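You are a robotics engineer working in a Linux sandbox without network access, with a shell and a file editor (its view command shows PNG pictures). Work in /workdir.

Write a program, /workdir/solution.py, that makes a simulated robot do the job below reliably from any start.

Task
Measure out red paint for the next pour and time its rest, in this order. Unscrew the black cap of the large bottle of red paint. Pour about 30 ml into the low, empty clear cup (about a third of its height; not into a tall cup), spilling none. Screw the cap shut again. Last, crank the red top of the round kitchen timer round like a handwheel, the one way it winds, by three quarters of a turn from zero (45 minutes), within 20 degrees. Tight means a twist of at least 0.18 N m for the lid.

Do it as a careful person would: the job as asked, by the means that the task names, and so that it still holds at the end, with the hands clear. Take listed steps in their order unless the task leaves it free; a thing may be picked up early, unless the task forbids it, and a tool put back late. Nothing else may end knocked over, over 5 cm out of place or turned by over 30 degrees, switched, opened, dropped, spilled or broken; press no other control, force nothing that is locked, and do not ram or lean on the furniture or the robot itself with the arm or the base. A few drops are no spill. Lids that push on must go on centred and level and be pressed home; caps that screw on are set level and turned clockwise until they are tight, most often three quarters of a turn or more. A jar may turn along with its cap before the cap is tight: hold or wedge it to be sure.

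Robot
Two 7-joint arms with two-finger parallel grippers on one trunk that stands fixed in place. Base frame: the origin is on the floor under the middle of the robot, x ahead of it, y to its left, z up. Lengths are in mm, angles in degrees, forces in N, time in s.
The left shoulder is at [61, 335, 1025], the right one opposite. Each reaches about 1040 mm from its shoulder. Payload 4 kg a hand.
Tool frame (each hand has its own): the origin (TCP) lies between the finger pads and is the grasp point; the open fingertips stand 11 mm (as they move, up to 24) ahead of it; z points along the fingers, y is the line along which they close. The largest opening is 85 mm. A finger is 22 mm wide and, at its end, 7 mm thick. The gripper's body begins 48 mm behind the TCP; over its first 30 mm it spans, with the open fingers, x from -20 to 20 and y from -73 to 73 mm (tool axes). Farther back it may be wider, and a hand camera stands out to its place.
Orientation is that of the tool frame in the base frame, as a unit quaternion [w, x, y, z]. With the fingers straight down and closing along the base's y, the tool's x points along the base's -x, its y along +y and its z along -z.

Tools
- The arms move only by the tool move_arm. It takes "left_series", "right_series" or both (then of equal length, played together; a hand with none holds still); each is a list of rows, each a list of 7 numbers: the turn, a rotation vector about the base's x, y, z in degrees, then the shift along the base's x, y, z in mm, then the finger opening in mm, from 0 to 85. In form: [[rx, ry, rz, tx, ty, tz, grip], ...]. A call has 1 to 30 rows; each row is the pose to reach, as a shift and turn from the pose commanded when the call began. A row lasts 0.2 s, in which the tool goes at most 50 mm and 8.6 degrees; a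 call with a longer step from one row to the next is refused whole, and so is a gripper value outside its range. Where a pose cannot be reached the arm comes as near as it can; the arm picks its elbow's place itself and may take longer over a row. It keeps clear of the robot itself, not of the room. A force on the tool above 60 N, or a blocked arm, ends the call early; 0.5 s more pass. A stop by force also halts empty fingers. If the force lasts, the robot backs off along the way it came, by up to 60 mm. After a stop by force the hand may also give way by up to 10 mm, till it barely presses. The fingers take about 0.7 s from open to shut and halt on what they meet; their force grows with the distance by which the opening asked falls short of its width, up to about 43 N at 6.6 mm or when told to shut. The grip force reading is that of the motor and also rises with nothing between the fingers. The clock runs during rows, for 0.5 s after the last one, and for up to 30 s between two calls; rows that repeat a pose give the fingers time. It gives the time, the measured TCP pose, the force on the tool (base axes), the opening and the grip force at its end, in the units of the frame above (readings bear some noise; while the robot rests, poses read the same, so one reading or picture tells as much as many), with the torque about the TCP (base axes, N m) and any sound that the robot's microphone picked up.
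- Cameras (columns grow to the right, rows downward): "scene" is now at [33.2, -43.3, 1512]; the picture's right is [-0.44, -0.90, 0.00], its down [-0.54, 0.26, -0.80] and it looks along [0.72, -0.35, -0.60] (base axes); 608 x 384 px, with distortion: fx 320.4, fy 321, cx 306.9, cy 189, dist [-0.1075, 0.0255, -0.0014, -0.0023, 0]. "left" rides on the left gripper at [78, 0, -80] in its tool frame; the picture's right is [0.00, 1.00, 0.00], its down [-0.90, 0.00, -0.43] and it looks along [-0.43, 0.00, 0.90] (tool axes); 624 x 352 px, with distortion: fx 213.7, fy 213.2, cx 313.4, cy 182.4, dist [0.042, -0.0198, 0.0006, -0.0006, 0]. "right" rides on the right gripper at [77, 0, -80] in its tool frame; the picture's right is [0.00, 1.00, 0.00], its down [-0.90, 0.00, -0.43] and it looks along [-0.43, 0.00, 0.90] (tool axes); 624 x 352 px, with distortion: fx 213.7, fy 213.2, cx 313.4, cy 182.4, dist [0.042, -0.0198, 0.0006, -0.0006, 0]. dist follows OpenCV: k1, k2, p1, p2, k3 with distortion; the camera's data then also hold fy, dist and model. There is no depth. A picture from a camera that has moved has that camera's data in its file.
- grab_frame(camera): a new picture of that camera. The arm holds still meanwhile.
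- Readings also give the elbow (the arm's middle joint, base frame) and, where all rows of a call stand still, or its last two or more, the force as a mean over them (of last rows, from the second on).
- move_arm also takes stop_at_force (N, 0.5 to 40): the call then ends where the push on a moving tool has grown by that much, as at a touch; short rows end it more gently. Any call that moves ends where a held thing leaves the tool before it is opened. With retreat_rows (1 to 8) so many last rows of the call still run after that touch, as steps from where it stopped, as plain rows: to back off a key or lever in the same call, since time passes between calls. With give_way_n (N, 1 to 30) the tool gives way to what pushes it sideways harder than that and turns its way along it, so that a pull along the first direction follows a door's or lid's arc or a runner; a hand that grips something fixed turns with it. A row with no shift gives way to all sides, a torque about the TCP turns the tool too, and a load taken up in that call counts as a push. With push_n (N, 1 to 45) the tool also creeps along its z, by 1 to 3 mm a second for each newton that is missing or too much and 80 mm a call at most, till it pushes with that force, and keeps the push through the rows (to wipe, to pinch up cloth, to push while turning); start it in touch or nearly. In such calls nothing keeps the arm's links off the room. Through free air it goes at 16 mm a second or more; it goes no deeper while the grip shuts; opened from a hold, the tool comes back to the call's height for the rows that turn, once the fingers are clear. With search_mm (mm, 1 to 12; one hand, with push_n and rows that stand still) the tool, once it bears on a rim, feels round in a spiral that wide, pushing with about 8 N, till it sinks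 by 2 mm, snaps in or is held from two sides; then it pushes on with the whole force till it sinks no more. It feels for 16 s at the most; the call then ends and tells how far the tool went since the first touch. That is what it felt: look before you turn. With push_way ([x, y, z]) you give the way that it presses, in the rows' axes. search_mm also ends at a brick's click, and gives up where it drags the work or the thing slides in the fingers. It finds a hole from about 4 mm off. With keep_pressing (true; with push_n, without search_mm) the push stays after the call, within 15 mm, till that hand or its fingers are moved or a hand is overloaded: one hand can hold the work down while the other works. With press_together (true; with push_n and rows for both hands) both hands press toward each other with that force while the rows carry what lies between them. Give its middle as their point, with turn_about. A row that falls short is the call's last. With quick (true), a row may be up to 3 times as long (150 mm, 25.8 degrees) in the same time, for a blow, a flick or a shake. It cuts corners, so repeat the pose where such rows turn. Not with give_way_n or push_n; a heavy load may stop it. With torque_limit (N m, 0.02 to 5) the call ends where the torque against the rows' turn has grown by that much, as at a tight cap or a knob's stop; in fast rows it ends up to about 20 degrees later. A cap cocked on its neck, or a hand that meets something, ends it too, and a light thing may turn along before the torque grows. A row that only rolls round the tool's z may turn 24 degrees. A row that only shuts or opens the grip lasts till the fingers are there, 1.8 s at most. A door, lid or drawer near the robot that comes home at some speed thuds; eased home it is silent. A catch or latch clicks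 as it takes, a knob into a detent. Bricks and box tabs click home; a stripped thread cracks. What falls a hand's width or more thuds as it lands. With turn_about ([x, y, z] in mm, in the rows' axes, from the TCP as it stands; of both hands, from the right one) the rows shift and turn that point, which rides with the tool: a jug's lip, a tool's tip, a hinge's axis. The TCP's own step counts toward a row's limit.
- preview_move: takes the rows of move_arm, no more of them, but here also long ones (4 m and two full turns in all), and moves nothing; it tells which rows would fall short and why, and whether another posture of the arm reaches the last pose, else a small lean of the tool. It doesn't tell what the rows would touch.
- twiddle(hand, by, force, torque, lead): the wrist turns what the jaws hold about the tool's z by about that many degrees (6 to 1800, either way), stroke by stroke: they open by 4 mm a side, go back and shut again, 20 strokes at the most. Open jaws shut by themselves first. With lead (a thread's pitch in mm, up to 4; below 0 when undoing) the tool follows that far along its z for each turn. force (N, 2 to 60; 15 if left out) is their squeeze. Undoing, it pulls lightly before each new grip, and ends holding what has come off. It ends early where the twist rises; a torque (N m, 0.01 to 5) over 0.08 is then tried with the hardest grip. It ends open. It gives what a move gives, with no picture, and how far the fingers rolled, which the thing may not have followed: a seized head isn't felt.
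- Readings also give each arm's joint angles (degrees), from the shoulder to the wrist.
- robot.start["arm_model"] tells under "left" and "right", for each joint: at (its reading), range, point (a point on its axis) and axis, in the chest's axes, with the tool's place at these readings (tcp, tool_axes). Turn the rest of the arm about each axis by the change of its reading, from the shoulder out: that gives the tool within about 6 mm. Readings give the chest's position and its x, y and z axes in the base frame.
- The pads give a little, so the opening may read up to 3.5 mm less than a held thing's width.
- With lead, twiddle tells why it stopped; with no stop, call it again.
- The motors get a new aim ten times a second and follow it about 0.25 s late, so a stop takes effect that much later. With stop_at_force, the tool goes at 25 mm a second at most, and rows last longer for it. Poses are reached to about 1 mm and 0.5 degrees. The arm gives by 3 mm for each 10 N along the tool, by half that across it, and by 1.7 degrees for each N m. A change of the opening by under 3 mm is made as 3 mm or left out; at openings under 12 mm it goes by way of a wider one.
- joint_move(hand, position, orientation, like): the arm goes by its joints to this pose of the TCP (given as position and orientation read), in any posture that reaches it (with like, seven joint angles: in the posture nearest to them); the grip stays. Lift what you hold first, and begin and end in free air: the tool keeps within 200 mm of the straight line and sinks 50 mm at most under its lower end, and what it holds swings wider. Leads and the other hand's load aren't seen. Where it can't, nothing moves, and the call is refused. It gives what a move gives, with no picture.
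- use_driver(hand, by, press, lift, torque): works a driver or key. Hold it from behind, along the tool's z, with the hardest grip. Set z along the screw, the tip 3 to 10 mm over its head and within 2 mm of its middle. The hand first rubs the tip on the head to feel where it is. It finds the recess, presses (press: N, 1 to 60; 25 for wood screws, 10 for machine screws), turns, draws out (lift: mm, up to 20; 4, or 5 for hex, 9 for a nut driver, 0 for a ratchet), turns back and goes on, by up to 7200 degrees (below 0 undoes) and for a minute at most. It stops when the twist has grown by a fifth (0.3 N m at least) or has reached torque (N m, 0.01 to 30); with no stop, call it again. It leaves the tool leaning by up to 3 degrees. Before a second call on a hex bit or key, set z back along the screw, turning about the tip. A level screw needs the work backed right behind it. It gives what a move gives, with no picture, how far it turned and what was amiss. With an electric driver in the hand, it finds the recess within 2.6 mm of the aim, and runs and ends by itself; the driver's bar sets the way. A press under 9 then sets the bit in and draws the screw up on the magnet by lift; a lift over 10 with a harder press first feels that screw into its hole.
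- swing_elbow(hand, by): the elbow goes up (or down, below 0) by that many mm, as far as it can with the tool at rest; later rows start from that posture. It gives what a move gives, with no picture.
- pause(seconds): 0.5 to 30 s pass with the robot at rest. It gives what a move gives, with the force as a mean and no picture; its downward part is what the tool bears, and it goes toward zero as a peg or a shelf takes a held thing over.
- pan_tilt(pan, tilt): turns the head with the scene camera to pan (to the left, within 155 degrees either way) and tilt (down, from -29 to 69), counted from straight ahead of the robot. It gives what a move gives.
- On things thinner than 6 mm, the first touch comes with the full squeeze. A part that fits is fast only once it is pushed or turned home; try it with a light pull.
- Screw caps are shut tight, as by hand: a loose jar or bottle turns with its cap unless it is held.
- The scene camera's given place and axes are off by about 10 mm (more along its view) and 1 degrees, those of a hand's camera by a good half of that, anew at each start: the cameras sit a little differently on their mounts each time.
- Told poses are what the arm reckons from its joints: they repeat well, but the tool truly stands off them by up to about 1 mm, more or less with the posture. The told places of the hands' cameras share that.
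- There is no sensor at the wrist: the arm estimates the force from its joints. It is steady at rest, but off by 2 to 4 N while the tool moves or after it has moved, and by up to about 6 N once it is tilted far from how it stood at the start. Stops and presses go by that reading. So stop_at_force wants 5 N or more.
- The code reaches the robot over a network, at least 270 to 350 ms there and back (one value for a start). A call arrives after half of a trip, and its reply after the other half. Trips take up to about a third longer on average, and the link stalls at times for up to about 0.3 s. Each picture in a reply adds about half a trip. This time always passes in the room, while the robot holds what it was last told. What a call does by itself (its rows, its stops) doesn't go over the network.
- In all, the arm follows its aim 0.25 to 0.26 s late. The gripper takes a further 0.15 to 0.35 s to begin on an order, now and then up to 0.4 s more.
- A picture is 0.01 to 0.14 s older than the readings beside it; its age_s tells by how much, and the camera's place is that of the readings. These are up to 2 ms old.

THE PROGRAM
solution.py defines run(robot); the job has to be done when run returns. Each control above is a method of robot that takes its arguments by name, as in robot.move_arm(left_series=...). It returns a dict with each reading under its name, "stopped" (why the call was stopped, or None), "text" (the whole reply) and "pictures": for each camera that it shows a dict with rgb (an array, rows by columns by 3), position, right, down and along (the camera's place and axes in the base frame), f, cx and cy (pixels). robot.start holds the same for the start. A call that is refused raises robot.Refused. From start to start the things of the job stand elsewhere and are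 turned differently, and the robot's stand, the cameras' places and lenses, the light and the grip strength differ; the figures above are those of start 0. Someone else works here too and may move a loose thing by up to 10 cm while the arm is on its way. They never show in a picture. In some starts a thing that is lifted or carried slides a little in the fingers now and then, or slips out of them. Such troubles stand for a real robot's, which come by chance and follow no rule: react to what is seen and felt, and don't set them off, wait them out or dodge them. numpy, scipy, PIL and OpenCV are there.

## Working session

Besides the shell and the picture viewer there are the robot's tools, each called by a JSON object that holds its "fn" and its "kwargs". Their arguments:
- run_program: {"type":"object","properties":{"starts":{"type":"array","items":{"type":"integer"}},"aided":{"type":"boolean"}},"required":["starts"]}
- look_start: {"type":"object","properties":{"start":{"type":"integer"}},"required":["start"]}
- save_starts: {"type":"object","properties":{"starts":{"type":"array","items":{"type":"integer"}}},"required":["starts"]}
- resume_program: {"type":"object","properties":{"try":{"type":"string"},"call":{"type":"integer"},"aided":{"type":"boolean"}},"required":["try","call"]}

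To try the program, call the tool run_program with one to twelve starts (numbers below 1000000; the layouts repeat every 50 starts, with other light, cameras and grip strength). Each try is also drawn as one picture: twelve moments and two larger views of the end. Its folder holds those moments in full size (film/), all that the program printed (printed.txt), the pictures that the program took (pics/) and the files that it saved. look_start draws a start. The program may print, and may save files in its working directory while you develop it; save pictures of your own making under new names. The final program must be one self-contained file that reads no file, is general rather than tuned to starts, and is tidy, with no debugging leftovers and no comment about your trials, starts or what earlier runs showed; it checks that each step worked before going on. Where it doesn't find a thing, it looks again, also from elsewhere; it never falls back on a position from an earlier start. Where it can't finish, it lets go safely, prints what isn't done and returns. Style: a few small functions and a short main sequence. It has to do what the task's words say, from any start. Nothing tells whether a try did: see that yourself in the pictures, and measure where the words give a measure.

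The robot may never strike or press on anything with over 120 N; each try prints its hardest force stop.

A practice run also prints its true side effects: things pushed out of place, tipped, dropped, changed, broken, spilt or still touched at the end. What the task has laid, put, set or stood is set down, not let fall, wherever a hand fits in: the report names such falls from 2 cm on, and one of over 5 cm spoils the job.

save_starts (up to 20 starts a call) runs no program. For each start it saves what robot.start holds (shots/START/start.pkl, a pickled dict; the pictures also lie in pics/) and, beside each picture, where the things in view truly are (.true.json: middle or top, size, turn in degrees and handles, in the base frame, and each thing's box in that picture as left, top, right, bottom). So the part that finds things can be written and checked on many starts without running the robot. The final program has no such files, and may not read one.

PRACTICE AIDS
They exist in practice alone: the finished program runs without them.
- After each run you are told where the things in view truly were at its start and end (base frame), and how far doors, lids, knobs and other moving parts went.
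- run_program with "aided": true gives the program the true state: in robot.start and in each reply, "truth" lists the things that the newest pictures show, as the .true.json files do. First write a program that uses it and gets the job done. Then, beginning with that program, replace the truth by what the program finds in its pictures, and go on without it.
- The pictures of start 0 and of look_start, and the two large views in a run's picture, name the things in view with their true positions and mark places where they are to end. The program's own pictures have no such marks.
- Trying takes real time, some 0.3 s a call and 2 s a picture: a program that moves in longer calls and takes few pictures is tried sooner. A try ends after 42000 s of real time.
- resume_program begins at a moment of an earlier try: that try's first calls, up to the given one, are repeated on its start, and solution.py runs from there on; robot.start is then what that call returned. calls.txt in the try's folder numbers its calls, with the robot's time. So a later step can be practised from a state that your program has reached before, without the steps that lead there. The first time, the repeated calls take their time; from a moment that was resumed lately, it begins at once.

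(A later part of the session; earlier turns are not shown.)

```bash
cd /workdir && ls && ls dev runs && cat dev/build.sh && cat dev/p0.py dev/p1.py
```

```text
dev
pics
runs
shots
solution.py
start0
tab.py
dev:
base.py
build.sh
e1.py
e2.py
e3.py
e4.py
e5.py
e6.py
fing.pkl
fing0.py
fing1.py
lay.pkl
lay.py
mont.py
off.py
p0.py
p1.py
p2.py
p3.py
p4.py
rec.py
tplan.py
tsearch.py
v0.py

runs:
002_start1
004_start0
005_start0
006_start0
007_start0
008_start0
009_start0
010_start1
010_start3
010_start5
010_start8
011_start4
011_start7
012_start4
012_start7
013_start1
#!/bin/bash
# build.sh dev | final
cd /workdir
if [ "$1" = final ]; then cat dev/p[0-9].py | grep -v '# DEBUG' > solution.py; else cat dev/p[0-9].py dev/rec.py > solution.py; fi
python3 -m py_compile solution.py; rm -rf __pycache__; wc -l solution.py
"""Measure out red paint, cap the bottle again and set the kitchen timer.

One hand holds the bottle from the side and pours; the other turns the cap and watches the level in the cup.
Poses are 4 x 4 matrices in the base frame, lengths are in mm and angles in degrees.
"""
import cv2
import numpy as np
from scipy.ndimage import gaussian_filter1d, map_coordinates
from scipy.optimize import least_squares
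from scipy.spatial.transform import Rotation

PAINT_ML = 30.0
TIMER_TURN = 270.0
CAP_TORQUE = 0.35

UP = np.array([0.0, 0.0, 1.0])
TABLE = 780.0
CELL = 2.5
GRID = np.stack(np.mgrid[540:1060:CELL, -700:700:CELL, TABLE:TABLE + 1], -1)[:, :, 0]
FREE_DEPTH = 300
ALOFT = TABLE + 240
WRIST = 310
GRIP_HEIGHT, GRIP_PITCH, STANDOFF = 72, 7, 75
POUR_HEIGHT = 98
DIAL_HEIGHT, STROKE = 58, 68

# Round things as (radius, height over their foot).
FOOT = [(23.0, 0), (25.1, 4), (25.1, 30)]
SHOULDER = [(25.1, 88), (25.1, 110), (24.3, 114.5), (18.7, 124)]
NECK = [(15.5, 126), (15.5, 148)]
CAP = [(18.3, 130.4), (18.3, 151)]
DOME = [(30.5, 50.2), (29.9, 54.3), (27.6, 58.2)]
CUP_RIM = (35.9, 43.6)
CUP_INSIDE = [(24.3, 1.3), (34.2, 44)]
BULK = {"bottle": (26, 152), "cup": (37, 45), "timer": (32, 62)}

# Outline of an open finger as its camera sees it: x, y, z in the tool frame, outward direction in the picture.
FINGER = np.array([
    (10.01, -43.28, 9.03, -90), (4.45, -42.49, 11.13, -11), (-5.22, -42.52, 11.14, -11),
    (-10.96, -42.60, 2.67, 25), (-10.99, -42.60, -11.71, 25), (-10.99, -42.59, -17.75, 25),
    (-11.04, -42.60, -23.14, 25), (10.85, -49.08, 3.16, -135), (6.79, -55.97, -3.99, -142),
    (6.77, -55.99, -13.44, -142), (6.71, -56.03, -21.38, -142), (11.91, -54.11, -29.54, -123),
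    (11.74, -56.15, -32.83, -123), (6.96, -62.92, -31.51, -104), (7.00, -66.30, -32.79, -104),
    (12.06, -68.81, -34.30, -90), (11.94, -71.63, -35.78, -121), (11.91, -73.44, -38.09, -121),
    (11.90, -73.55, -42.26, -135), (11.99, -73.13, -44.92, -135), (12.15, -72.65, -47.44, -135),
    (12.06, -72.47, -49.62, -135), (10.54, -13.53, -48.36, -90), (10.08, -8.74, -48.11, -90),
])
# Balls (x, y, z, radius) that cover hand, wrist and camera; the last three cover a held bottle.
HAND = np.array([
    (0, 44, 3, 14), (0, -44, 3, 14), (0, 56, -30, 19), (0, -56, -30, 19), (0, 48, -62, 23), (0, -48, -62, 23),
    (0, 0, -70, 25), (0, 0, -115, 39), (0, 0, -170, 46), (0, 0, -240, 48), (0, 0, -310, 55), (85, 0, -95, 23),
    (60, 28, -155, 20), (60, -28, -155, 20), (-55, 0, 7, 30), (-15, 0, 2, 26), (25, 0, -3, 26),
])


class Trouble(Exception):
    """A step did not work."""


# ---------------------------------------------------------------- geometry

def place(shift=(0, 0, 0), turn=(0, 0, 0)):
    pose = np.eye(4)
    pose[:3, :3] = Rotation.from_rotvec(turn, degrees=True).as_matrix()
    pose[:3, 3] = shift
    return pose


def aim(point, heading, pitch):
    """Tool pose with the fingers along the heading, pitched down, and the camera on top."""
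    return place(point, heading * UP) @ place(turn=(0, 90 + pitch, 0)) @ place(turn=180 * UP)


def apply(pose, points):
    return np.asarray(points) @ pose[:3, :3].T + pose[:3, 3]


def raised(pose, height):
    return place(height * UP) @ pose


def backed(pose, distance):
    return pose @ place(-distance * UP)


def change(start, end):
    """Shift and turn from one pose to another, in the base's axes."""
    return end[:3, 3] - start[:3, 3], Rotation.from_matrix(end[:3, :3] @ start[:3, :3].T).as_rotvec(degrees=True)


def between(start, end, step, turn_step):
    """Poses along the straight way to the end, at most a step apart."""
    shift, turn = change(start, end)
    count = int(max(np.linalg.norm(shift) / step, np.linalg.norm(turn) / turn_step)) + 1
    origin = start[:3, 3]
    return [place(origin + t * shift, t * turn) @ place(-origin) @ start for t in np.linspace(0, 1, count + 1)[1:]]


def bearing(vector):
    return np.degrees(np.arctan2(vector[1], vector[0]))


def apart(a, b):
    return np.hypot(a[..., 0] - b[..., 0], a[..., 1] - b[..., 1])


def ring(radius, height, angles=range(0, 360, 5)):
    a = np.radians(angles)
    return np.c_[radius * np.cos(a), radius * np.sin(a), np.full(len(a), height)]


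def solid(profile):
    return np.vstack([ring(*point) for point in profile])


# ---------------------------------------------------------------- pictures

class View:
    """A picture with the true pose of its camera."""

    def __init__(self, picture, mount_error):
        told = place(picture["position"])
        told[:3, :3] = np.column_stack([picture["right"], picture["down"], picture["along"]])
        self.picture, self.pose = picture, told @ mount_error
        self.eye = self.pose[:3, 3]
        r, g, b = cv2.split(cv2.GaussianBlur(picture["rgb"].astype(np.float32), (0, 0), 0.6))
        self.grey = (r + g + b) / 3
        self.redness = r - 2 * g
        self.red = np.clip(((r - np.maximum(g, b)) / (r + 15) - 0.3) / 0.2, 0, 1)
        self.vivid = np.clip((np.ptp([r, g, b], 0) / (np.max([r, g, b], 0) + 15) - 0.35) / 0.15, 0, 1)

    def project(self, points):
        p = self.picture
        x, y, z = np.moveaxis(apply(np.linalg.inv(self.pose), points), -1, 0)
        z = np.maximum(z, np.hypot(x, y) / 1.9)
        x, y = x / z, y / z
        k1, k2, p1, p2, k3 = p["dist"]
        r = x * x + y * y
        gain = 1 + r * (k1 + r * (k2 + r * k3)) + 2 * (p1 * y + p2 * x)
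        return np.stack([p["f"] * (x * gain + p2 * r) + p["cx"], p["fy"] * (y * gain + p1 * r) + p["cy"]], -1)

    def at(self, image, points):
        """The image's values where the points show; NaN outside the picture."""
        return sample(image, self.project(points), np.nan)


def sample(image, pixels, outside=0.0):
    return map_coordinates(image, [pixels[..., 1], pixels[..., 0]], order=1, cval=outside)


def find_edges(image, pixels, normals, reach, least, order):
    """The strongest fall (order 1) or bright line (order 2) along each normal, and whether there is one."""
    line = pixels[:, None] + np.arange(-reach - 2, reach + 2.01, 0.125)[:, None] * normals[:, None]
    along = (normals[:, ::-1] * [1, -1])[:, None]
    profile = np.mean([sample(image, line + k * along, np.nan) for k in (-1, 0, 1)], 0)
    strength = -gaussian_filter1d(profile, 5 * order, order=order, truncate=6)[:, 16:-16] * 8 ** order
    best = strength.argmax(1)
    found = (strength.max(1) > least) & (best > 0) & (best < strength.shape[1] - 1)
    return line[np.arange(len(line)), best + 16], found


def fit_outline(image, outline, guess, spread, least, reaches, order=1):
    """Fit the values of a model to the image's edges; gives them and the share of the outline that agrees."""
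    values = guess = np.array(guess, float)
    for reach in reaches:
        pixels_at, normals = outline(values)
        edges, found = find_edges(image, pixels_at(values), normals, reach, least, order)

        def misses(v):
            return ((pixels_at(v) - edges) * normals).sum(1)[found]

        values = least_squares(lambda v: np.r_[misses(v) / (0.15 * reach), (v - guess) / spread], values,
                               loss="soft_l1", x_scale=spread, max_nfev=12).x
    return values, (abs(misses(values)) < 1).sum() / max(len(found), 1)


def fit_solids(view, image, parts, pose, spread, least=6, reaches=(8, 5, 3, 2), order=1):
    """Refine the pose of convex parts, each given as (points, lowest and highest height that shows an edge)."""
    def outline(values):
        points, normals = [], []
        for cloud, low, high in parts:
            pixels = view.project(apply(pose @ place(values[:3], values[3:]), cloud))
            hull = cv2.convexHull(pixels.astype(np.float32), returnPoints=False)[:, 0]
            loop = np.c_[cloud, pixels][np.r_[hull, hull[0]]]
            length = np.r_[0, np.cumsum(apart(loop[1:, 3:], loop[:-1, 3:]))]
            even = np.stack([np.interp(np.arange(120) * length[-1] / 120, length, c) for c in loop.T], 1)
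            tangent = np.roll(even[:, 3:], -1, 0) - np.roll(even[:, 3:], 1, 0)
            keep = (even[:, 2] >= low) & (even[:, 2] <= high)
            points.append(even[keep, :3])
            normals.append((tangent[:, ::-1] * [1, -1] / (np.linalg.norm(tangent, axis=1)[:, None] + 1e-9))[keep])
        return lambda v: view.project(apply(pose @ place(v[:3], v[3:]), np.vstack(points))), np.vstack(normals)

    values, share = fit_outline(image, outline, np.zeros(6), spread, least, reaches, order)
    return pose @ place(values[:3], values[3:]), share


def mount_error(picture, tool):
    """How the camera truly sits against its told pose, from the outline of the open fingers."""
    view = View(picture, np.eye(4))
    points = apply(np.linalg.inv(view.pose) @ tool, np.r_[FINGER[:, :3], FINGER[:, :3] * [1, -1, 1]])
    normals = ring(1, 0, np.r_[FINGER[:, 3], 180 - FINGER[:, 3]])[:, :2]
    view.pose = np.eye(4)
    shifts = np.mgrid[-18:19:1.5, -18:19:1.5, -24:25:2].reshape(3, -1).T
    pixels = view.project(points - shifts[:, None])
    light = np.log(cv2.GaussianBlur(view.grey, (0, 0), 1.5) + 10)
    contrast = sample(light, pixels + 2.5 * normals, np.nan) - sample(light, pixels - 2.5 * normals, np.nan)
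    shift = shifts[np.nansum(np.clip(contrast, -0.4, 0.4), 1).argmax()]

    def pixels_at(v):
        return view.project(apply(np.linalg.inv(place(v[:3], v[3:6])), points)) + v[6] * normals

    values, share = fit_outline(-view.grey, lambda _: (pixels_at, normals), [*shift, 0, 0, 0, 0],
                                [5, 5, 5, 0.5, 0.5, 0.5, 0.2], 5, (5, 3, 2))
    return place(values[:3], values[3:6]), share


def facing(view, image, spots, probes):
    """Mean of the image at probes (toward the camera, sideways, up) round each spot."""
    toward = (view.eye - spots) * [1, 1, 0] / (apart(view.eye, spots)[..., None] + 1e-6)
    side = np.cross(UP, toward)
    return np.mean([view.at(image, spots + a * toward + b * side + c * UP) for a, b, c in probes], 0)


def bottle_score(view, spots):
    foot = facing(view, view.red, spots, np.r_[ring(25, 7, (-45, 0, 45)), ring(25, 20, (-45, 0, 45))])
    shoulder = facing(view, view.red, spots, np.r_[ring(25, 98, (-45, 0, 45)), ring(23, 116, (-55, 0, 55))])
    beside = facing(view, view.red, spots, np.r_[ring(34, 0, (-90, -40, 0, 40, 90)), ring(33, 105, (-90, 90))])
    return np.minimum(foot, shoulder) - beside


def timer_score(view, spots):
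    top = facing(view, view.red, spots, np.r_[ring(24, 56, range(0, 360, 45)), [(0, 0, 60)]])
    return top - 1.5 * facing(view, view.red, spots, ring(38, 54, range(0, 360, 30)))


def cup_score(view, spots):
    """High where a thin bright ring stands at the height of the low cup's rim round nothing coloured."""
    light = np.log(view.grey + 10)
    inner, rim, outer = (np.array([view.at(light, spots + p) for p in ring(r, CUP_RIM[1], range(0, 360, 15))])
                         for r in CUP_RIM[0] + np.array([-5, 0, 5]))
    line = np.clip((rim - (inner + outer) / 2) / 0.03, -1, 1) - np.clip(abs(inner - outer) / 0.3 - 0.5, 0, 1)
    inside = np.r_[ring(30, CUP_RIM[1], range(0, 360, 15)), ring(16, CUP_RIM[1], range(0, 360, 30))]
    return line.mean(0) - np.minimum(10 * facing(view, view.vivid, spots, inside), 0.5)


SCORES = {"bottle": bottle_score, "timer": timer_score, "cup": cup_score}


def search(name, views, spots):
    """The spot at which the views show the thing best, and how well."""
    scores = np.clip(np.nan_to_num([SCORES[name](view, spots) for view in views]), 0, 1)
    best = (scores ** 3).sum(0).argmax()
    return spots[best], scores[:, best].max()


def table_edge(views):
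    """Slope and offset of the table's front edge, x = slope * y + offset."""
    y = np.arange(-450, 451, 15.0)
    slope, offset = (a.ravel() for a in np.mgrid[-0.25:0.25:0.005, 500:780:2.0])
    lines = np.stack(np.broadcast_arrays(slope[:, None] * y + offset[:, None], y, TABLE), -1)
    score = 0
    for view in views:
        near, far = view.project(lines - [4, 0, 0]), view.project(lines + [4, 0, 0])
        for channel in cv2.split(np.log(view.picture["rgb"].astype(np.float32) + 10))[::2]:
            score += np.nansum(np.minimum(abs(sample(channel, far, np.nan) - sample(channel, near, np.nan)), 0.2), 1)
    return slope[score.argmax()], offset[score.argmax()]
```

```bash
cd /workdir && cat dev/p2.py dev/p3.py
```

```text
# ---------------------------------------------------------------- arms

class Arm:
    """One arm with its gripper and camera; pose is the pose last commanded."""

    def __init__(self, robot, name):
        self.robot, self.name = robot, name
        self.side = 1 if name == "left" else -1
        self.shoulder = np.array([61.0, 335.0 * self.side, 1025.0])
        self.reading, self.opening, self.mount = robot.start, 85, np.eye(4)
        self.pose = self.measured()

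    def read(self, key):
        return np.array(self.reading[f"{self.name}_{key}"])

    def measured(self):
        return place(self.read("position"), Rotation.from_quat(np.roll(self.read("orientation"), -1)).as_rotvec(degrees=True))

    def move(self, *way, step=35, turn_step=7, **options):
        """Go through the poses in straight lines; gives why it stopped early, or None."""
        poses = [p for a, b in zip((self.pose, *way), way) for p in between(a, b, step, turn_step)]
        for first in range(0, len(poses), 30):
            part = poses[first:first + 30]
            rows = [np.r_[(*change(self.pose, p)[::-1], self.opening)].tolist() for p in part]
            self.reading = self.robot.move_arm(**{self.name + "_series": rows}, **options)
            self.pose = part[-1]
            shift, turn = np.linalg.norm(change(self.pose, self.measured()), axis=1)
            stopped = self.reading["stopped"] or ("it fell short" if shift > 8 or turn > 4 else None)
            if stopped or options:
                self.pose = self.measured()
            if stopped:
                return stopped
        return None

    def go(self, *way, **options):
        stopped = self.move(*way, **options)
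        if stopped:
            raise Trouble(f"the {self.name} arm stopped: {stopped}")

    def grip(self, opening):
        self.opening = opening
        self.move(self.pose)
        return self.read("finger_gap")

    def twiddle(self, **options):
        self.reading = self.robot.twiddle(hand=self.name, **options)
        self.pose = self.measured()
        return self.reading["stopped"] or ""

    def look(self):
        return View(self.robot.grab_frame(camera=self.name)["pictures"][self.name], self.mount)

    def wrist(self, pose):
        return apply(pose, -WRIST * UP) - self.shoulder

    def strain(self, *poses):
        """0 where the arm is at ease in all the poses, 1 where it is all but stretched or folded."""
        spans = np.linalg.norm([self.wrist(pose) for pose in poses], axis=1)
        return max((spans.max() - 660) / 62, (430 - spans.min()) / 100, 0)

    def aloft(self, pose):
        """The pose lifted over all that stands on the table, and drawn into easy reach."""
        pose = raised(pose, max(ALOFT - pose[2, 3], 0))
        wrist = self.wrist(pose)
        flat = np.sqrt(np.clip(wrist @ wrist, 330 ** 2, 690 ** 2) - wrist[2] ** 2)
        return place(wrist * [1, 1, 0] * (flat / np.hypot(*wrist[:2]) - 1)) @ pose

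    def travel(self, pose):
        """Go up, swing over into an untwisted posture with the elbow high, and come down to the pose."""
        self.go(self.aloft(self.pose))
        over = self.aloft(pose)
        like = [-self.side * bearing(self.wrist(over)), 45, 0, 90, 0, -120 * over[2, 2] - 70, 0]
        try:
            self.reading = self.robot.joint_move(
                hand=self.name, position=over[:3, 3].tolist(), like=np.array(like).tolist(),
                orientation=np.roll(Rotation.from_matrix(over[:3, :3]).as_quat(), 1).tolist())
            self.pose = self.measured()
        except self.robot.Refused:
            self.go(over)
        self.go(pose)

    def park(self):
        self.travel(aim((520, 420 * self.side, ALOFT), 0, 42))


# ---------------------------------------------------------------- planning

class Bench:
    """What is known of the table: its front edge and where the things stand."""

    def __init__(self):
        self.edge, self.places = None, {}

    def depth(self, points):
        return points[..., 0] - np.polyval(self.edge, points[..., 1])

    def crowding(self, poses, balls, but):
        """0 where the balls that ride with the tool keep well clear of the things, 1 where they all but touch."""
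        centres = np.array([apply(pose, balls[:, :3]) for pose in poses])

        def gap(across, top):
            return (np.hypot(np.maximum(across, 0), np.maximum(centres[..., 2] - TABLE - top, 0)) - balls[:, 3]).min()

        gaps = [gap(apart(centres, spot) - BULK[name][0], BULK[name][1]) for name, spot in self.places.items() if name != but]
        return max(0, (25 - min(gaps)) / 20, (10 - gap(FREE_DEPTH - self.depth(centres), 60)) / 40)


def cheapest(options):
    """Of (loads, value) pairs, the value whose loads keep farthest under 1, with its cost."""
    return min(((np.sum(np.power(loads, 4)), value) for loads, value in options), key=lambda option: option[0])


def side_grip(spot, heading):
    return aim(spot + GRIP_HEIGHT * UP, heading, GRIP_PITCH)


def headings(arm, spot):
    """Headings from which the arm may come to a spot, each with how awkward it is."""
    straight = bearing(spot - arm.shoulder)
    return [(straight + off, (abs(off) + 40) / 140) for off in range(-60, 61, 10) if abs(straight + off) < 95]


def plan_grip(bench, arm, spot):
    def option(heading, awkward):
        grip = side_grip(spot, heading)
        way = [backed(grip, d) for d in (0, STANDOFF / 2, STANDOFF)]
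        return (awkward, arm.strain(*way), bench.crowding(way, HAND, "bottle")), grip

    return cheapest(option(*heading) for heading in headings(arm, spot))


def plan_work(bench, holder, turner):
    """The holder's grip at a free spot of the table over which the turner can stand upright."""
    def option(y, depth):
        spot = np.array([np.polyval(bench.edge, y) + depth, y, TABLE])
        strain = turner.strain(aim(spot + 180 * UP, 0, 90))
        cost, grip = plan_grip(bench, holder, spot) if strain < 1.2 else (99, None)
        return (strain, cost ** 0.25, 30 / depth, apart(spot, bench.places["cup"]) / 900), grip

    return cheapest(option(y * turner.side, depth) for y in range(-60, 460, 20) for depth in (38, 50, 70))


def poured(holder, grip, roll):
    return raised(grip, 0.7 * max(80 - roll, 0)) @ place(turn=holder.side * roll * UP)


def plan_pour(bench, holder):
    """The upright pose from which rolling the wrist brings the bottle's lip over the cup."""
    cup = bench.places["cup"]

    def option(heading, awkward):
        grip = aim(cup + POUR_HEIGHT * UP, heading, GRIP_PITCH)
        mouth = apply(poured(holder, grip, 88) @ np.linalg.inv(side_grip(0, 0)), NECK[1][1] * UP)
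        grip = place((cup - mouth) * [1, 1, 0]) @ grip
        way = [poured(holder, grip, roll) for roll in (0, 30, 60, 80, 100)]
        return (awkward, holder.strain(grip), bench.crowding(way, HAND, "bottle")), grip

    return cheapest(option(*heading) for heading in headings(holder, cup))


def plan_watch(bench, turner, pour_heading):
    """A pose from which the turner's camera sees into the cup from under the bottle's mouth."""
    def option(off):
        pose = aim(bench.places["cup"], pour_heading - turner.side * off, 30) @ place((12, 0, -222))
        return ((abs(off - 80) + 40) / 100, turner.strain(pose), bench.crowding([pose], HAND[:-3], "bottle")), pose

    return cheapest(option(off) for off in range(60, 131, 10))


def plan_strokes(bench, arm):
    """First heading and pitch for the strokes on the timer: as steep as the arm's reach allows."""
    dial = bench.places["timer"] + DIAL_HEIGHT * UP

    def option(first, awkward, pitch):
        way = [aim(dial, first - turn, pitch) for turn in np.linspace(0, STROKE, 5)]
        strain = arm.strain(*way, backed(way[0], 50), backed(way[-1], 50))
        return (awkward, strain, bench.crowding(way, HAND[:-3], "timer"), (100 - pitch) / 65), (first, pitch)

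    return cheapest(option(heading + STROKE / 2, awkward, pitch)
                    for heading, awkward in headings(arm, dial) for pitch in range(30, 86, 5))
```

```bash
cd /workdir && cat dev/p4.py dev/rec.py dev/off.py
```

```text
# ---------------------------------------------------------------- finding and measuring

def survey(bench, arms):
    """Calibrate the hand cameras, then find the table's edge and the three things."""
    for arm in arms:
        arm.go(place(np.array([480, 400 * arm.side, 1080]) - arm.pose[:3, 3]) @ arm.pose)
    views = []
    for arm in arms:
        arm.park()
        home, shots = arm.pose, []
        for pose in (aim((520, 130 * arm.side, ALOFT), -20 * arm.side, 42), home):
            arm.go(pose, pose)
            picture = arm.look().picture
            shots.append((*mount_error(picture, arm.measured()), picture))
        arm.mount = max(shots, key=lambda shot: shot[1])[0]
        views += [View(picture, arm.mount) for _, _, picture in shots]
    bench.edge = table_edge(views)
    spots = GRID[abs(bench.depth(GRID) - 190) < 190]
    for name in SCORES:
        bench.places[name], score = search(name, views, spots)
        log('survey', name, bench.places[name], score)  # DEBUG


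def locate(name, view, near):
    """The exact place of a thing that stands within 13 cm of where it was, or None."""
    spot, score = search(name, [view], GRID[apart(GRID, near) < 130])
    flat = [5, 5, 0.01, 0.01, 0.01, 0.01]
    if name == "cup":
        pose, share = fit_solids(view, view.grey, [(ring(*CUP_RIM), 0, 99)], place(spot), flat, 0.5, (4, 3, 2), 2)
    elif name == "timer":
        pose, share = fit_solids(view, view.redness, [(solid(DOME), 0, 99)], place(spot), flat)
    else:
        pose, share = fit_solids(view, view.redness, [(solid(FOOT), 0, 25), (solid(SHOULDER), 94, 123)], place(spot), flat, reaches=(12, 8, 5, 3, 2))
    log('locate', name, spot, round(score, 2), pose[:3, 3].round(1), round(share, 2))  # DEBUG
    return pose[:3, 3] if score > 0.5 and share > 0.5 else None


def find(bench, arm, name):
    """Look for a thing again; gives how far it stands from where it was thought to be."""
    spot = locate(name, arm.look(), bench.places[name])
    if spot is None:
        raise Trouble(f"the {name} is not to be seen")
    moved, bench.places[name] = apart(spot, bench.places[name]), spot
    return moved


def held_bottle(arm, guess, capped):
    """The bottle's pose in the tool frame of the hand that is round it."""
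    view, tool = arm.look(), arm.measured()
    parts = [(solid(SHOULDER), 94, 123)] + ([] if capped else [(solid(NECK), 129, 149)])
    pose, share = fit_solids(view, view.redness, parts, tool @ guess, [3, 3, 5, 2, 2, 0.01], reaches=(16, 10, 5, 3, 2))
    log('held', pose[:3, 3].round(1), 'mid', apply(pose, 74 * UP).round(1), 'cap', apply(pose, 141 * UP).round(1), 'axis', pose[:3, 2].round(3), round(share, 2), 'mouth in tool', apply(np.linalg.inv(tool) @ pose, 148 * UP).round(1))  # DEBUG
    return np.linalg.inv(tool) @ pose


def paint_in(view, cup):
    """Millilitres in the cup, from how high the red stands on its far wall."""
    (r0, z0), (r1, z1) = CUP_INSIDE
    heights = np.arange(z0, z1 - 4, 0.2)
    radii = np.interp(heights, (z0, z1), (r0, r1))
    far = bearing(cup - view.eye) + np.arange(-60, 61, 5)
    wall = cup + np.array([ring(r, z, far) for r, z in zip(radii, heights)])
    redness = view.at(view.redness, wall)
    red = view.at(view.red, wall) > 0.5
    if red[:10].mean() < 0.2:
        return 0.0
    half = (np.median(redness[red]) + np.percentile(redness, 15)) / 2
    top = min(int(np.percentile((redness > half).sum(0), 45)), len(heights) - 1)
    return np.pi * (heights[top] - z0) * (r0 ** 2 + r0 * radii[top] + radii[top] ** 2) / 3000


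# ---------------------------------------------------------------- the bottle

def take_bottle(bench, arm):
    for _ in range(4):
        heading = bearing(plan_grip(bench, arm, bench.places["bottle"])[1][:3, 2])
        arm.travel(backed(side_grip(bench.places["bottle"], heading), STANDOFF))
        if find(bench, arm, "bottle") > 15:
            continue
        grip = side_grip(bench.places["bottle"], heading)
        arm.go(backed(grip, STANDOFF - 15), grip, step=15)
        if 45 < arm.grip(0) < 53:
            return held_bottle(arm, np.linalg.inv(side_grip(0, 0)), True)
        arm.grip(85)
        arm.go(backed(grip, STANDOFF))
    raise Trouble("the bottle could not be gripped")


def carry(arm, goal):
    height = TABLE + GRIP_HEIGHT + 80
    arm.go(raised(arm.pose, height - arm.pose[2, 3]), raised(goal, height - goal[2, 3]), goal, step=20, turn_step=4)


def set_down(arm, grip, held, capped):
    carry(arm, raised(grip, 25))
    held = held_bottle(arm, held, capped)
    drop = apply(arm.pose @ held, solid(FOOT))[:, 2].min() - TABLE
    arm.move(raised(arm.pose, -drop - 2), step=5)
    return held_bottle(arm, held, capped)


def unscrew(holder, turner, held):
    top = apply(holder.measured() @ held, CAP[1][1] * UP)
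    seat = aim(top, bearing(top - turner.shoulder), 90)
    turner.opening = 60
    turner.travel(backed(seat, 28))
    turner.go(seat, seat, step=10)
    if not 33 < turner.grip(0) < 39:
        raise Trouble("the cap could not be gripped")
    for _ in range(3):
        if "come off" in turner.twiddle(by=-540, force=40, torque=1.5, lead=-3):
            break
    else:
        raise Trouble("the cap does not come off")
    off = turner.pose
    turner.go(raised(off, top[2] + 28 - off[2, 3]), step=8)
    held = held_bottle(holder, held, False)
    turner.look()
    return held, place(-apply(holder.measured() @ held, CAP[1][1] * UP)) @ off


def pour(bench, holder, turner, held):
    turner.park()
    grip = plan_pour(bench, holder)[1]
    carry(holder, poured(holder, grip, 0))
    turner.travel(plan_watch(bench, turner, bearing(grip[:3, 2]))[1])
    find(bench, turner, "cup")
    held = held_bottle(holder, held, False)
    cup = bench.places["cup"]
    grip = place((cup - apply(poured(holder, grip, 88) @ held, 153 * UP)) * [1, 1, 0]) @ grip
    roll, ml = 66, 0.0
    holder.go(poured(holder, grip, roll), turn_step=3)
    while ml < PAINT_ML - 3 and roll < 115:
        before, ml = ml, paint_in(turner.look(), cup)
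        log('roll', roll, 'ml', round(ml, 1))  # DEBUG
        if ml - before < 0.4 and ml < PAINT_ML - 3:
            roll += 0.5 if ml else 1.5
            holder.go(poured(holder, grip, roll))
    holder.go(poured(holder, grip, roll - 12), turn_step=4)
    holder.robot.pause(seconds=2)
    log('poured', paint_in(turner.look(), cup))  # DEBUG
    holder.go(poured(holder, grip, 0), turn_step=4)
    log('poured', paint_in(turner.look(), cup))  # DEBUG
    turner.park()
    return held


def screw_on(holder, turner, held, off):
    top = apply(holder.measured() @ held, CAP[1][1] * UP)
    seat = place(top - off[2, 3] * UP) @ off
    turner.travel(raised(seat, 28))
    turner.look()
    turner.move(raised(seat, -2), step=3, stop_at_force=6)
    log('seat', turner.pose[2, 3] - top[2])  # DEBUG
    holder.look()
    for _ in range(3):
        if turner.twiddle(by=540, force=30, torque=CAP_TORQUE, lead=3):
            break
    turner.grip(60)
    turner.go(raised(turner.pose, 28))
    turner.opening = 85
    turner.park()
    holder.look()


def release(arm):
    arm.grip(85)
    arm.go(backed(arm.pose, STANDOFF), step=15)
    arm.park()


# ---------------------------------------------------------------- the timer

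def wind_timer(bench, arms):
    arm = min(arms, key=lambda arm: plan_strokes(bench, arm)[0])
    first, pitch = plan_strokes(bench, arm)[1]
    arm.travel(backed(aim(bench.places["timer"] + DIAL_HEIGHT * UP, first, pitch), 50))
    turned = 0
    while turned < TIMER_TURN - 3:
        find(bench, arm, "timer")
        dial = bench.places["timer"] + DIAL_HEIGHT * UP
        start = aim(dial, first, pitch)
        arm.go(backed(start, 40), start, step=15)
        if not 58 < arm.grip(0) < 64:
            raise Trouble("the timer could not be gripped")
        before = arm.measured()
        end = aim(dial, first - min(STROKE + 2, TIMER_TURN + 4 - turned), pitch)
        arm.move(*[start] * 6, end, turn_step=4, push_n=20, push_way=[0, 0, -1])
        turned -= change(before, arm.measured())[1][2]
        log('turned', turned)  # DEBUG
        arm.grip(85)
        arm.go(backed(end, 40), backed(start, 50))
    arm.look()
    arm.park()


def run(robot):
    bench, arms = Bench(), (Arm(robot, "left"), Arm(robot, "right"))
    survey(bench, arms)
    holder, turner = min((arms, arms[::-1]), key=lambda pair: plan_grip(bench, pair[0], bench.places["bottle"])[0]
                         + plan_work(bench, *pair)[0] + plan_pour(bench, pair[0])[0])
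    held = take_bottle(bench, holder)
    home, work = holder.pose, plan_work(bench, holder, turner)[1]
    held = set_down(holder, work, held, True)
    held, off = unscrew(holder, turner, held)
    held = pour(bench, holder, turner, held)
    held = set_down(holder, work, held, False)
    screw_on(holder, turner, held, off)
    set_down(holder, home, held, True)
    release(holder)
    wind_timer(bench, arms)


import pickle as _pickle, time as _time, traceback as _tb
_log = open('log.txt', 'w')
def log(*a): print(*a, file=_log, flush=True)
class _Rec:
    def __init__(s, robot):
        s._r = robot; s.start = robot.start; s.Refused = robot.Refused; s.last = robot.start; s.n = 0; s.f = open('frames.pkl', 'wb')
    def __getattr__(s, name):
        def call(**k):
            try: r = getattr(s._r, name)(**k)
            except s._r.Refused as e:
                log('REFUSED', name, str(e)[:300]); raise
            s.n += 1
            who = '>'.join(f.name for f in _tb.extract_stack() if f.filename.endswith('solution.py') and f.name not in ('call', 'run', '<module>'))
            if 'left_position' in r:
                s.last = r
                hs = [k['hand']] if 'hand' in k else [h for h in ('left', 'right') if h + '_series' in k]
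                ex = ' / '.join(l for l in r['text'].split('\n') if not l.startswith(('left', 'right', 'chest', 'head', 'time')))
                log(f"#{s.n} t={r['time']} {who} {name}", *[f"{h} p={r[h+'_position']} F={r[h+'_ft_force']} gap={r[h+'_finger_gap']} J={[round(j) for j in r[h+'_joint angles']]}" for h in hs], ex)
            elif name == 'preview_move': log(f"#{s.n} {who} preview", r['text'][:250])
            for c, p in r.get('pictures', {}).items():
                q = dict(p); q['rgb'] = cv2.imencode('.png', p['rgb'])[1]
                _pickle.dump(dict(n=s.n, who=who, cam=c, pic=q, truth=r.get('truth'), last={a: b for a, b in s.last.items() if a not in ('pictures', 'truth')}), s.f); s.f.flush()
                if r.get('truth'):
                    log(f'#{s.n}   truth', '; '.join(f"{t['name'][:7]} {t['centre']} y{t.get('yaw','')} t{t.get('tilt','')} {t.get('now','')}" for t in r['truth'] if t['name'] in ('large paint bottle', 'clean paint cup', 'dial', 'kitchen timer') or t['name'] == 'lid' and t['size'][0] > 30))
            return r
        return call
_run = run
def run(robot):
    _run(_Rec(robot))
import pickle,glob,numpy as np,cv2,sys
from scipy.spatial.transform import Rotation
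np.set_printoptions(precision=2,suppress=True,linewidth=170)
def frames(d):
    out=[]
    with open(d+'/frames.pkl','rb') as f:
        while True:
            try: x=pickle.load(f)
            except EOFError: break
            x['pic']['rgb']=cv2.imdecode(x['pic']['rgb'],1); x['T']={t['name']:t for t in (x['truth'] or []) if not(t['name']=='lid' and t['size'][0]<30)}; out.append(x)
    return out
def tcp(r,h):
    T=np.eye(4); w,x,y,z=r[h+'_orientation']; T[:3,:3]=Rotation.from_quat([x,y,z,w]).as_matrix(); T[:3,3]=r[h+'_position']; return T
def grid(ims,cols,name='/tmp/a.png'):
    h=max(i.shape[0] for i in ims); w=max(i.shape[1] for i in ims); m=np.zeros((h*((len(ims)+cols-1)//cols),w*cols,3),np.uint8)
    for k,i in enumerate(ims): m[h*(k//cols):h*(k//cols)+i.shape[0],w*(k%cols):w*(k%cols)+i.shape[1]]=i if i.ndim==3 else i[...,None]
    cv2.imwrite(name,m[:,:,::-1])
```

```bash
cd /workdir && cat runs/013_start1/log.txt | cut -c1-330; ls runs/013_start1; nproc; free -g
```

```text
#1 t=1.9 survey>go>move move_arm left p=[480.4, 400.3, 1079.4] F=[-0.3, -0.1, 1.8] gap=85.2 J=[124, -50, 76, 83, 50, 105, 142] 
#2 t=5.3 survey>go>move move_arm right p=[480.4, -399.5, 1080.1] F=[-0.4, 0.0, 0.7] gap=85.2 J=[-41, 21, -46, 80, 15, 84, 175] 
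#3 t=6.3 survey>park>travel>go>move move_arm left p=[479.9, 400.4, 1079.7] F=[-0.1, 0.7, 2.2] gap=85.2 J=[124, -50, 76, 83, 50, 105, 142] 
#4 t=16.4 survey>park>travel joint_move left p=[535.8, 425.8, 1019.4] F=[2.4, 1.4, 0.9] gap=85.2 J=[-79, 14, -67, 127, -20, 1, 38] 
#5 t=17.6 survey>park>travel>go>move move_arm left p=[519.8, 419.6, 1020.4] F=[2.6, 1.1, 1.6] gap=85.2 J=[-88, 14, -76, 130, -20, 0, 38] 
#6 t=21.0 survey>go>move move_arm left p=[519.6, 129.9, 1020.5] F=[2.0, 1.3, 0.9] gap=85.2 J=[8, 7, -20, 127, -82, -8, 78] 
#7   truth large p [833.0, 279.0, 854.0] y-167.0 t0 ; clean p [720.0, 4.0, 802.0] y22.0 t0 ; dial [796.0, -336.0, 828.0] y t 0.0; lid [833.0, 279.0, 921.0] y-167.0 t0 ; kitchen [796.0, -336.0, 797.0] y-44.0 t0 
#8 t=25.2 survey>go>move move_arm left p=[519.2, 420.2, 1020.3] F=[1.9, 0.9, 0.7] gap=85.2 J=[-88, 14, -76, 130, -37, 0, 55] 
#9   truth large p [833.0, 279.0, 854.0] y-167.0 t0 ; clean p [720.0, 4.0, 802.0] y22.0 t0 ; dial [796.0, -336.0, 828.0] y t 0.0; lid [833.0, 279.0, 921.0] y-167.0 t0 ; kitchen [796.0, -336.0, 797.0] y-44.0 t0 
#10 t=27.0 survey>park>travel>go>move move_arm right p=[480.1, -400.1, 1080.0] F=[-0.8, 0.5, 0.5] gap=85.2 J=[-40, 21, -46, 80, 15, 84, 175] 
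#11 t=35.1 survey>park>travel joint_move right p=[535.1, -425.6, 1019.9] F=[-0.6, 0.4, 0.6] gap=85.2 J=[-80, 15, -68, 127, -19, 1, 38] 
#12 t=36.2 survey>park>travel>go>move move_arm right p=[520.7, -420.7, 1020.2] F=[-0.3, -0.7, 1.3] gap=85.2 J=[-87, 14, -75, 130, -19, 0, 38] 
#13 t=39.6 survey>go>move move_arm right p=[520.7, -129.9, 1019.8] F=[-0.8, -2.1, -0.5] gap=85.2 J=[5, 7, -23, 126, -84, -8, 81] 
#14   truth large p [833.0, 279.0, 854.0] y-167.0 t0 ; clean p [720.0, 4.0, 802.0] y22.0 t0 ; dial [796.0, -336.0, 828.0] y t 0.0; lid [833.0, 279.0, 921.0] y-167.0 t0 ; kitchen [796.0, -336.0, 797.0] y-44.0 t0 
#15 t=43.6 survey>go>move move_arm right p=[520.2, -420.7, 1019.9] F=[1.1, 0.1, 0.3] gap=85.2 J=[-87, 14, -75, 130, -18, 0, 37] 
#16   truth large p [833.0, 279.0, 854.0] y-167.0 t0 ; clean p [720.0, 4.0, 802.0] y22.0 t0 ; dial [796.0, -336.0, 828.0] y t 0.0; lid [833.0, 279.0, 921.0] y-167.0 t0 ; kitchen [796.0, -336.0, 797.0] y-44.0 t0 
survey bottle [837.5 280.  780. ] 0.9854808
survey timer [ 797.5 -335.   780. ] 0.9835172
survey cup [722.5   2.5 780. ] 0.9875533
#17 t=48.8 take_bottle>travel>go>move move_arm left p=[535.7, 425.8, 1020.4] F=[1.4, 1.8, 1.9] gap=85.2 J=[-80, 14, -68, 127, -36, 1, 55] 
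#18 t=52.9 take_bottle>travel joint_move left p=[763.2, 284.8, 1019.6] F=[2.7, 2.6, -0.4] gap=85.2 J=[-12, 43, -22, 116, -3, -59, 16] 
#19 t=54.8 take_bottle>travel>go>move move_arm left p=[763.2, 284.9, 861.7] F=[1.4, 2.6, 0.0] gap=85.2 J=[-10, 66, -17, 112, 5, -79, 15] 
#20   truth large p [833.0, 279.0, 854.0] y-167.0 t0 ; clean p [720.0, 4.0, 802.0] y22.0 t0 ; dial [796.0, -336.0, 828.0] y t 0.0; lid [833.0, 279.0, 921.0] y-167.0 t0 
locate bottle [837.5 280.  780. ] 0.79 [833.4 279.3 780. ] 0.91
#21 t=57.4 take_bottle>go>move move_arm left p=[833.4, 279.0, 851.6] F=[0.6, 2.5, 0.7] gap=85.2 J=[-8, 69, -18, 98, 4, -68, 15] 
#22 t=59.8 take_bottle>grip>move move_arm left p=[833.0, 279.7, 852.4] F=[0.6, 2.5, 0.8] gap=49.1 J=[-8, 69, -17, 98, 4, -68, 15] 
#23   truth large p [833.0, 280.0, 854.0] y-167.0 t0 ; clean p [720.0, 4.0, 802.0] y22.0 t0 ; dial [796.0, -336.0, 828.0] y t 0.0; lid [834.0, 280.0, 921.0] y-167.0 t0 
held [837.3 280.4 781.1] mid [834.8 279.7 855.1] cap [832.6 279.  922.1] axis [-0.033 -0.01   0.999] 0.83 mouth in tool [76.1  0.8 -9.6]
#24 t=67.3 set_down>carry>go>move move_arm left p=[680.5, -201.4, 932.5] F=[2.6, 2.3, -0.3] gap=49.1 J=[24, 63, -28, 92, 1, -54, 25] 
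#25 t=69.0 set_down>carry>go>move move_arm left p=[674.2, -219.9, 877.2] F=[2.8, 1.4, 0.0] gap=48.8 J=[25, 70, -28, 88, 4, -57, 25] 
#26   truth large p [673.0, -219.0, 873.0] y153.0 t3 ; clean p [720.0, 4.0, 802.0] y22.0 t0 ; dial [796.0, -336.0, 828.0] y t 0.0; lid [670.0, -216.0, 940.0] y153.0 t3 ; kitchen [796.0, -336.0, 797.0] y-44.0 t0 
held [ 678.4 -221.8  800.3] mid [ 673.5 -218.8  874. ] cap [ 669.  -216.   940.8] axis [-0.066  0.041  0.997] 0.67 mouth in tool [ 69.4   0.5 -15. ]
#27 t=71.5 set_down>move move_arm left p=[674.0, -219.6, 859.2] F=[2.3, 1.3, 2.8] gap=48.8 J=[25, 73, -28, 88, 5, -58, 25] 
#28   truth large p [673.0, -219.0, 855.0] y153.0 t4 ; clean p [720.0, 4.0, 802.0] y22.0 t0 ; dial [796.0, -336.0, 828.0] y t 0.0; lid [670.0, -216.0, 922.0] y153.0 t4 ; kitchen [796.0, -336.0, 797.0] y-44.0 t0 
held [ 677.3 -222.2  782.2] mid [ 673.2 -218.8  856. ] cap [ 669.5 -215.7  922.9] axis [-0.055  0.046  0.997] 0.73 mouth in tool [ 69.4   0.1 -14.6]
#29 t=73.6 unscrew>travel>go>move move_arm right p=[536.3, -425.7, 1019.8] F=[1.0, 2.0, 0.9] gap=60.4 J=[-79, 14, -67, 127, -18, 1, 37] 
#30 t=79.4 unscrew>travel joint_move right p=[668.7, -215.0, 1020.0] F=[0.3, 0.1, -0.2] gap=60.4 J=[16, 47, 17, 41, -12, 94, 6] 
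#31 t=80.7 unscrew>travel>go>move move_arm right p=[668.8, -215.8, 961.2] F=[0.0, -0.8, 0.9] gap=60.4 J=[18, 47, 18, 52, -13, 83, 8] 
#32 t=82.4 unscrew>go>move move_arm right p=[668.3, -216.2, 932.9] F=[0.2, -2.0, 0.9] gap=60.4 J=[18, 48, 18, 55, -14, 78, 8] 
#33 t=84.6 unscrew>grip>move move_arm right p=[668.5, -216.2, 933.3] F=[0.3, -2.5, 0.0] gap=36.7 J=[18, 48, 18, 55, -13, 78, 8] 
#34 t=112.5 unscrew>twiddle twiddle right p=[670.9, -217.2, 942.7] F=[-1.2, 0.0, -0.3] gap=36.0 J=[1, 50, -25, 52, 19, 81, 160] fingers rolled: -350.0 / strokes: 3 / stopped: it has come off its thread and is still held
#35 t=114.0 unscrew>go>move move_arm right p=[670.7, -216.6, 961.4] F=[1.2, 1.2, 0.9] gap=36.0 J=[1, 49, -25, 50, 19, 84, 161] 
#36   truth large p [673.0, -219.0, 855.0] y153.0 t2 ; clean p [720.0, 4.0, 802.0] y22.0 t0 ; dial [796.0, -336.0, 828.0] y t 0.0; lid [671.0, -217.0, 948.0] y145.0 t1 ; kitchen [796.0, -336.0, 797.0] y-44.0 t0 
held [ 673.1 -216.6  780.8] mid [ 672.7 -217.8  854.8] cap [ 672.3 -218.9  921.8] axis [-0.006 -0.017  1.   ] 0.7 mouth in tool [68.9  0.7 -9.8]
#37   truth large p [673.0, -219.0, 855.0] y153.0 t2 ; clean p [720.0, 4.0, 802.0] y22.0 t0 ; dial [796.0, -336.0, 828.0] y t 0.0; lid [671.0, -217.0, 948.0] y145.0 t1 ; kitchen [796.0, -336.0, 797.0] y-44.0 t0 
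#38 t=116.6 pour>park>travel>go>move move_arm right p=[670.3, -217.1, 1019.6] F=[-1.3, 0.6, -0.6] gap=36.0 J=[2, 48, -25, 40, 19, 94, 162] 
REFUSED joint_move it found no way there; nothing moved
#39 t=119.7 pour>park>travel>go>move move_arm right p=[635.6, -270.5, 1019.9] F=[0.0, -0.8, -0.9] gap=36.0 J=[-12, 65, -99, 62, 89, 117, 175] 
calls.txt
film
film.png
frames.pkl
log.txt
pics
printed.txt
solution.py
2
               total        used        free      shared  buff/cache   available
Mem:               3           0           3           0           0           3
Swap:              0           0           0
```

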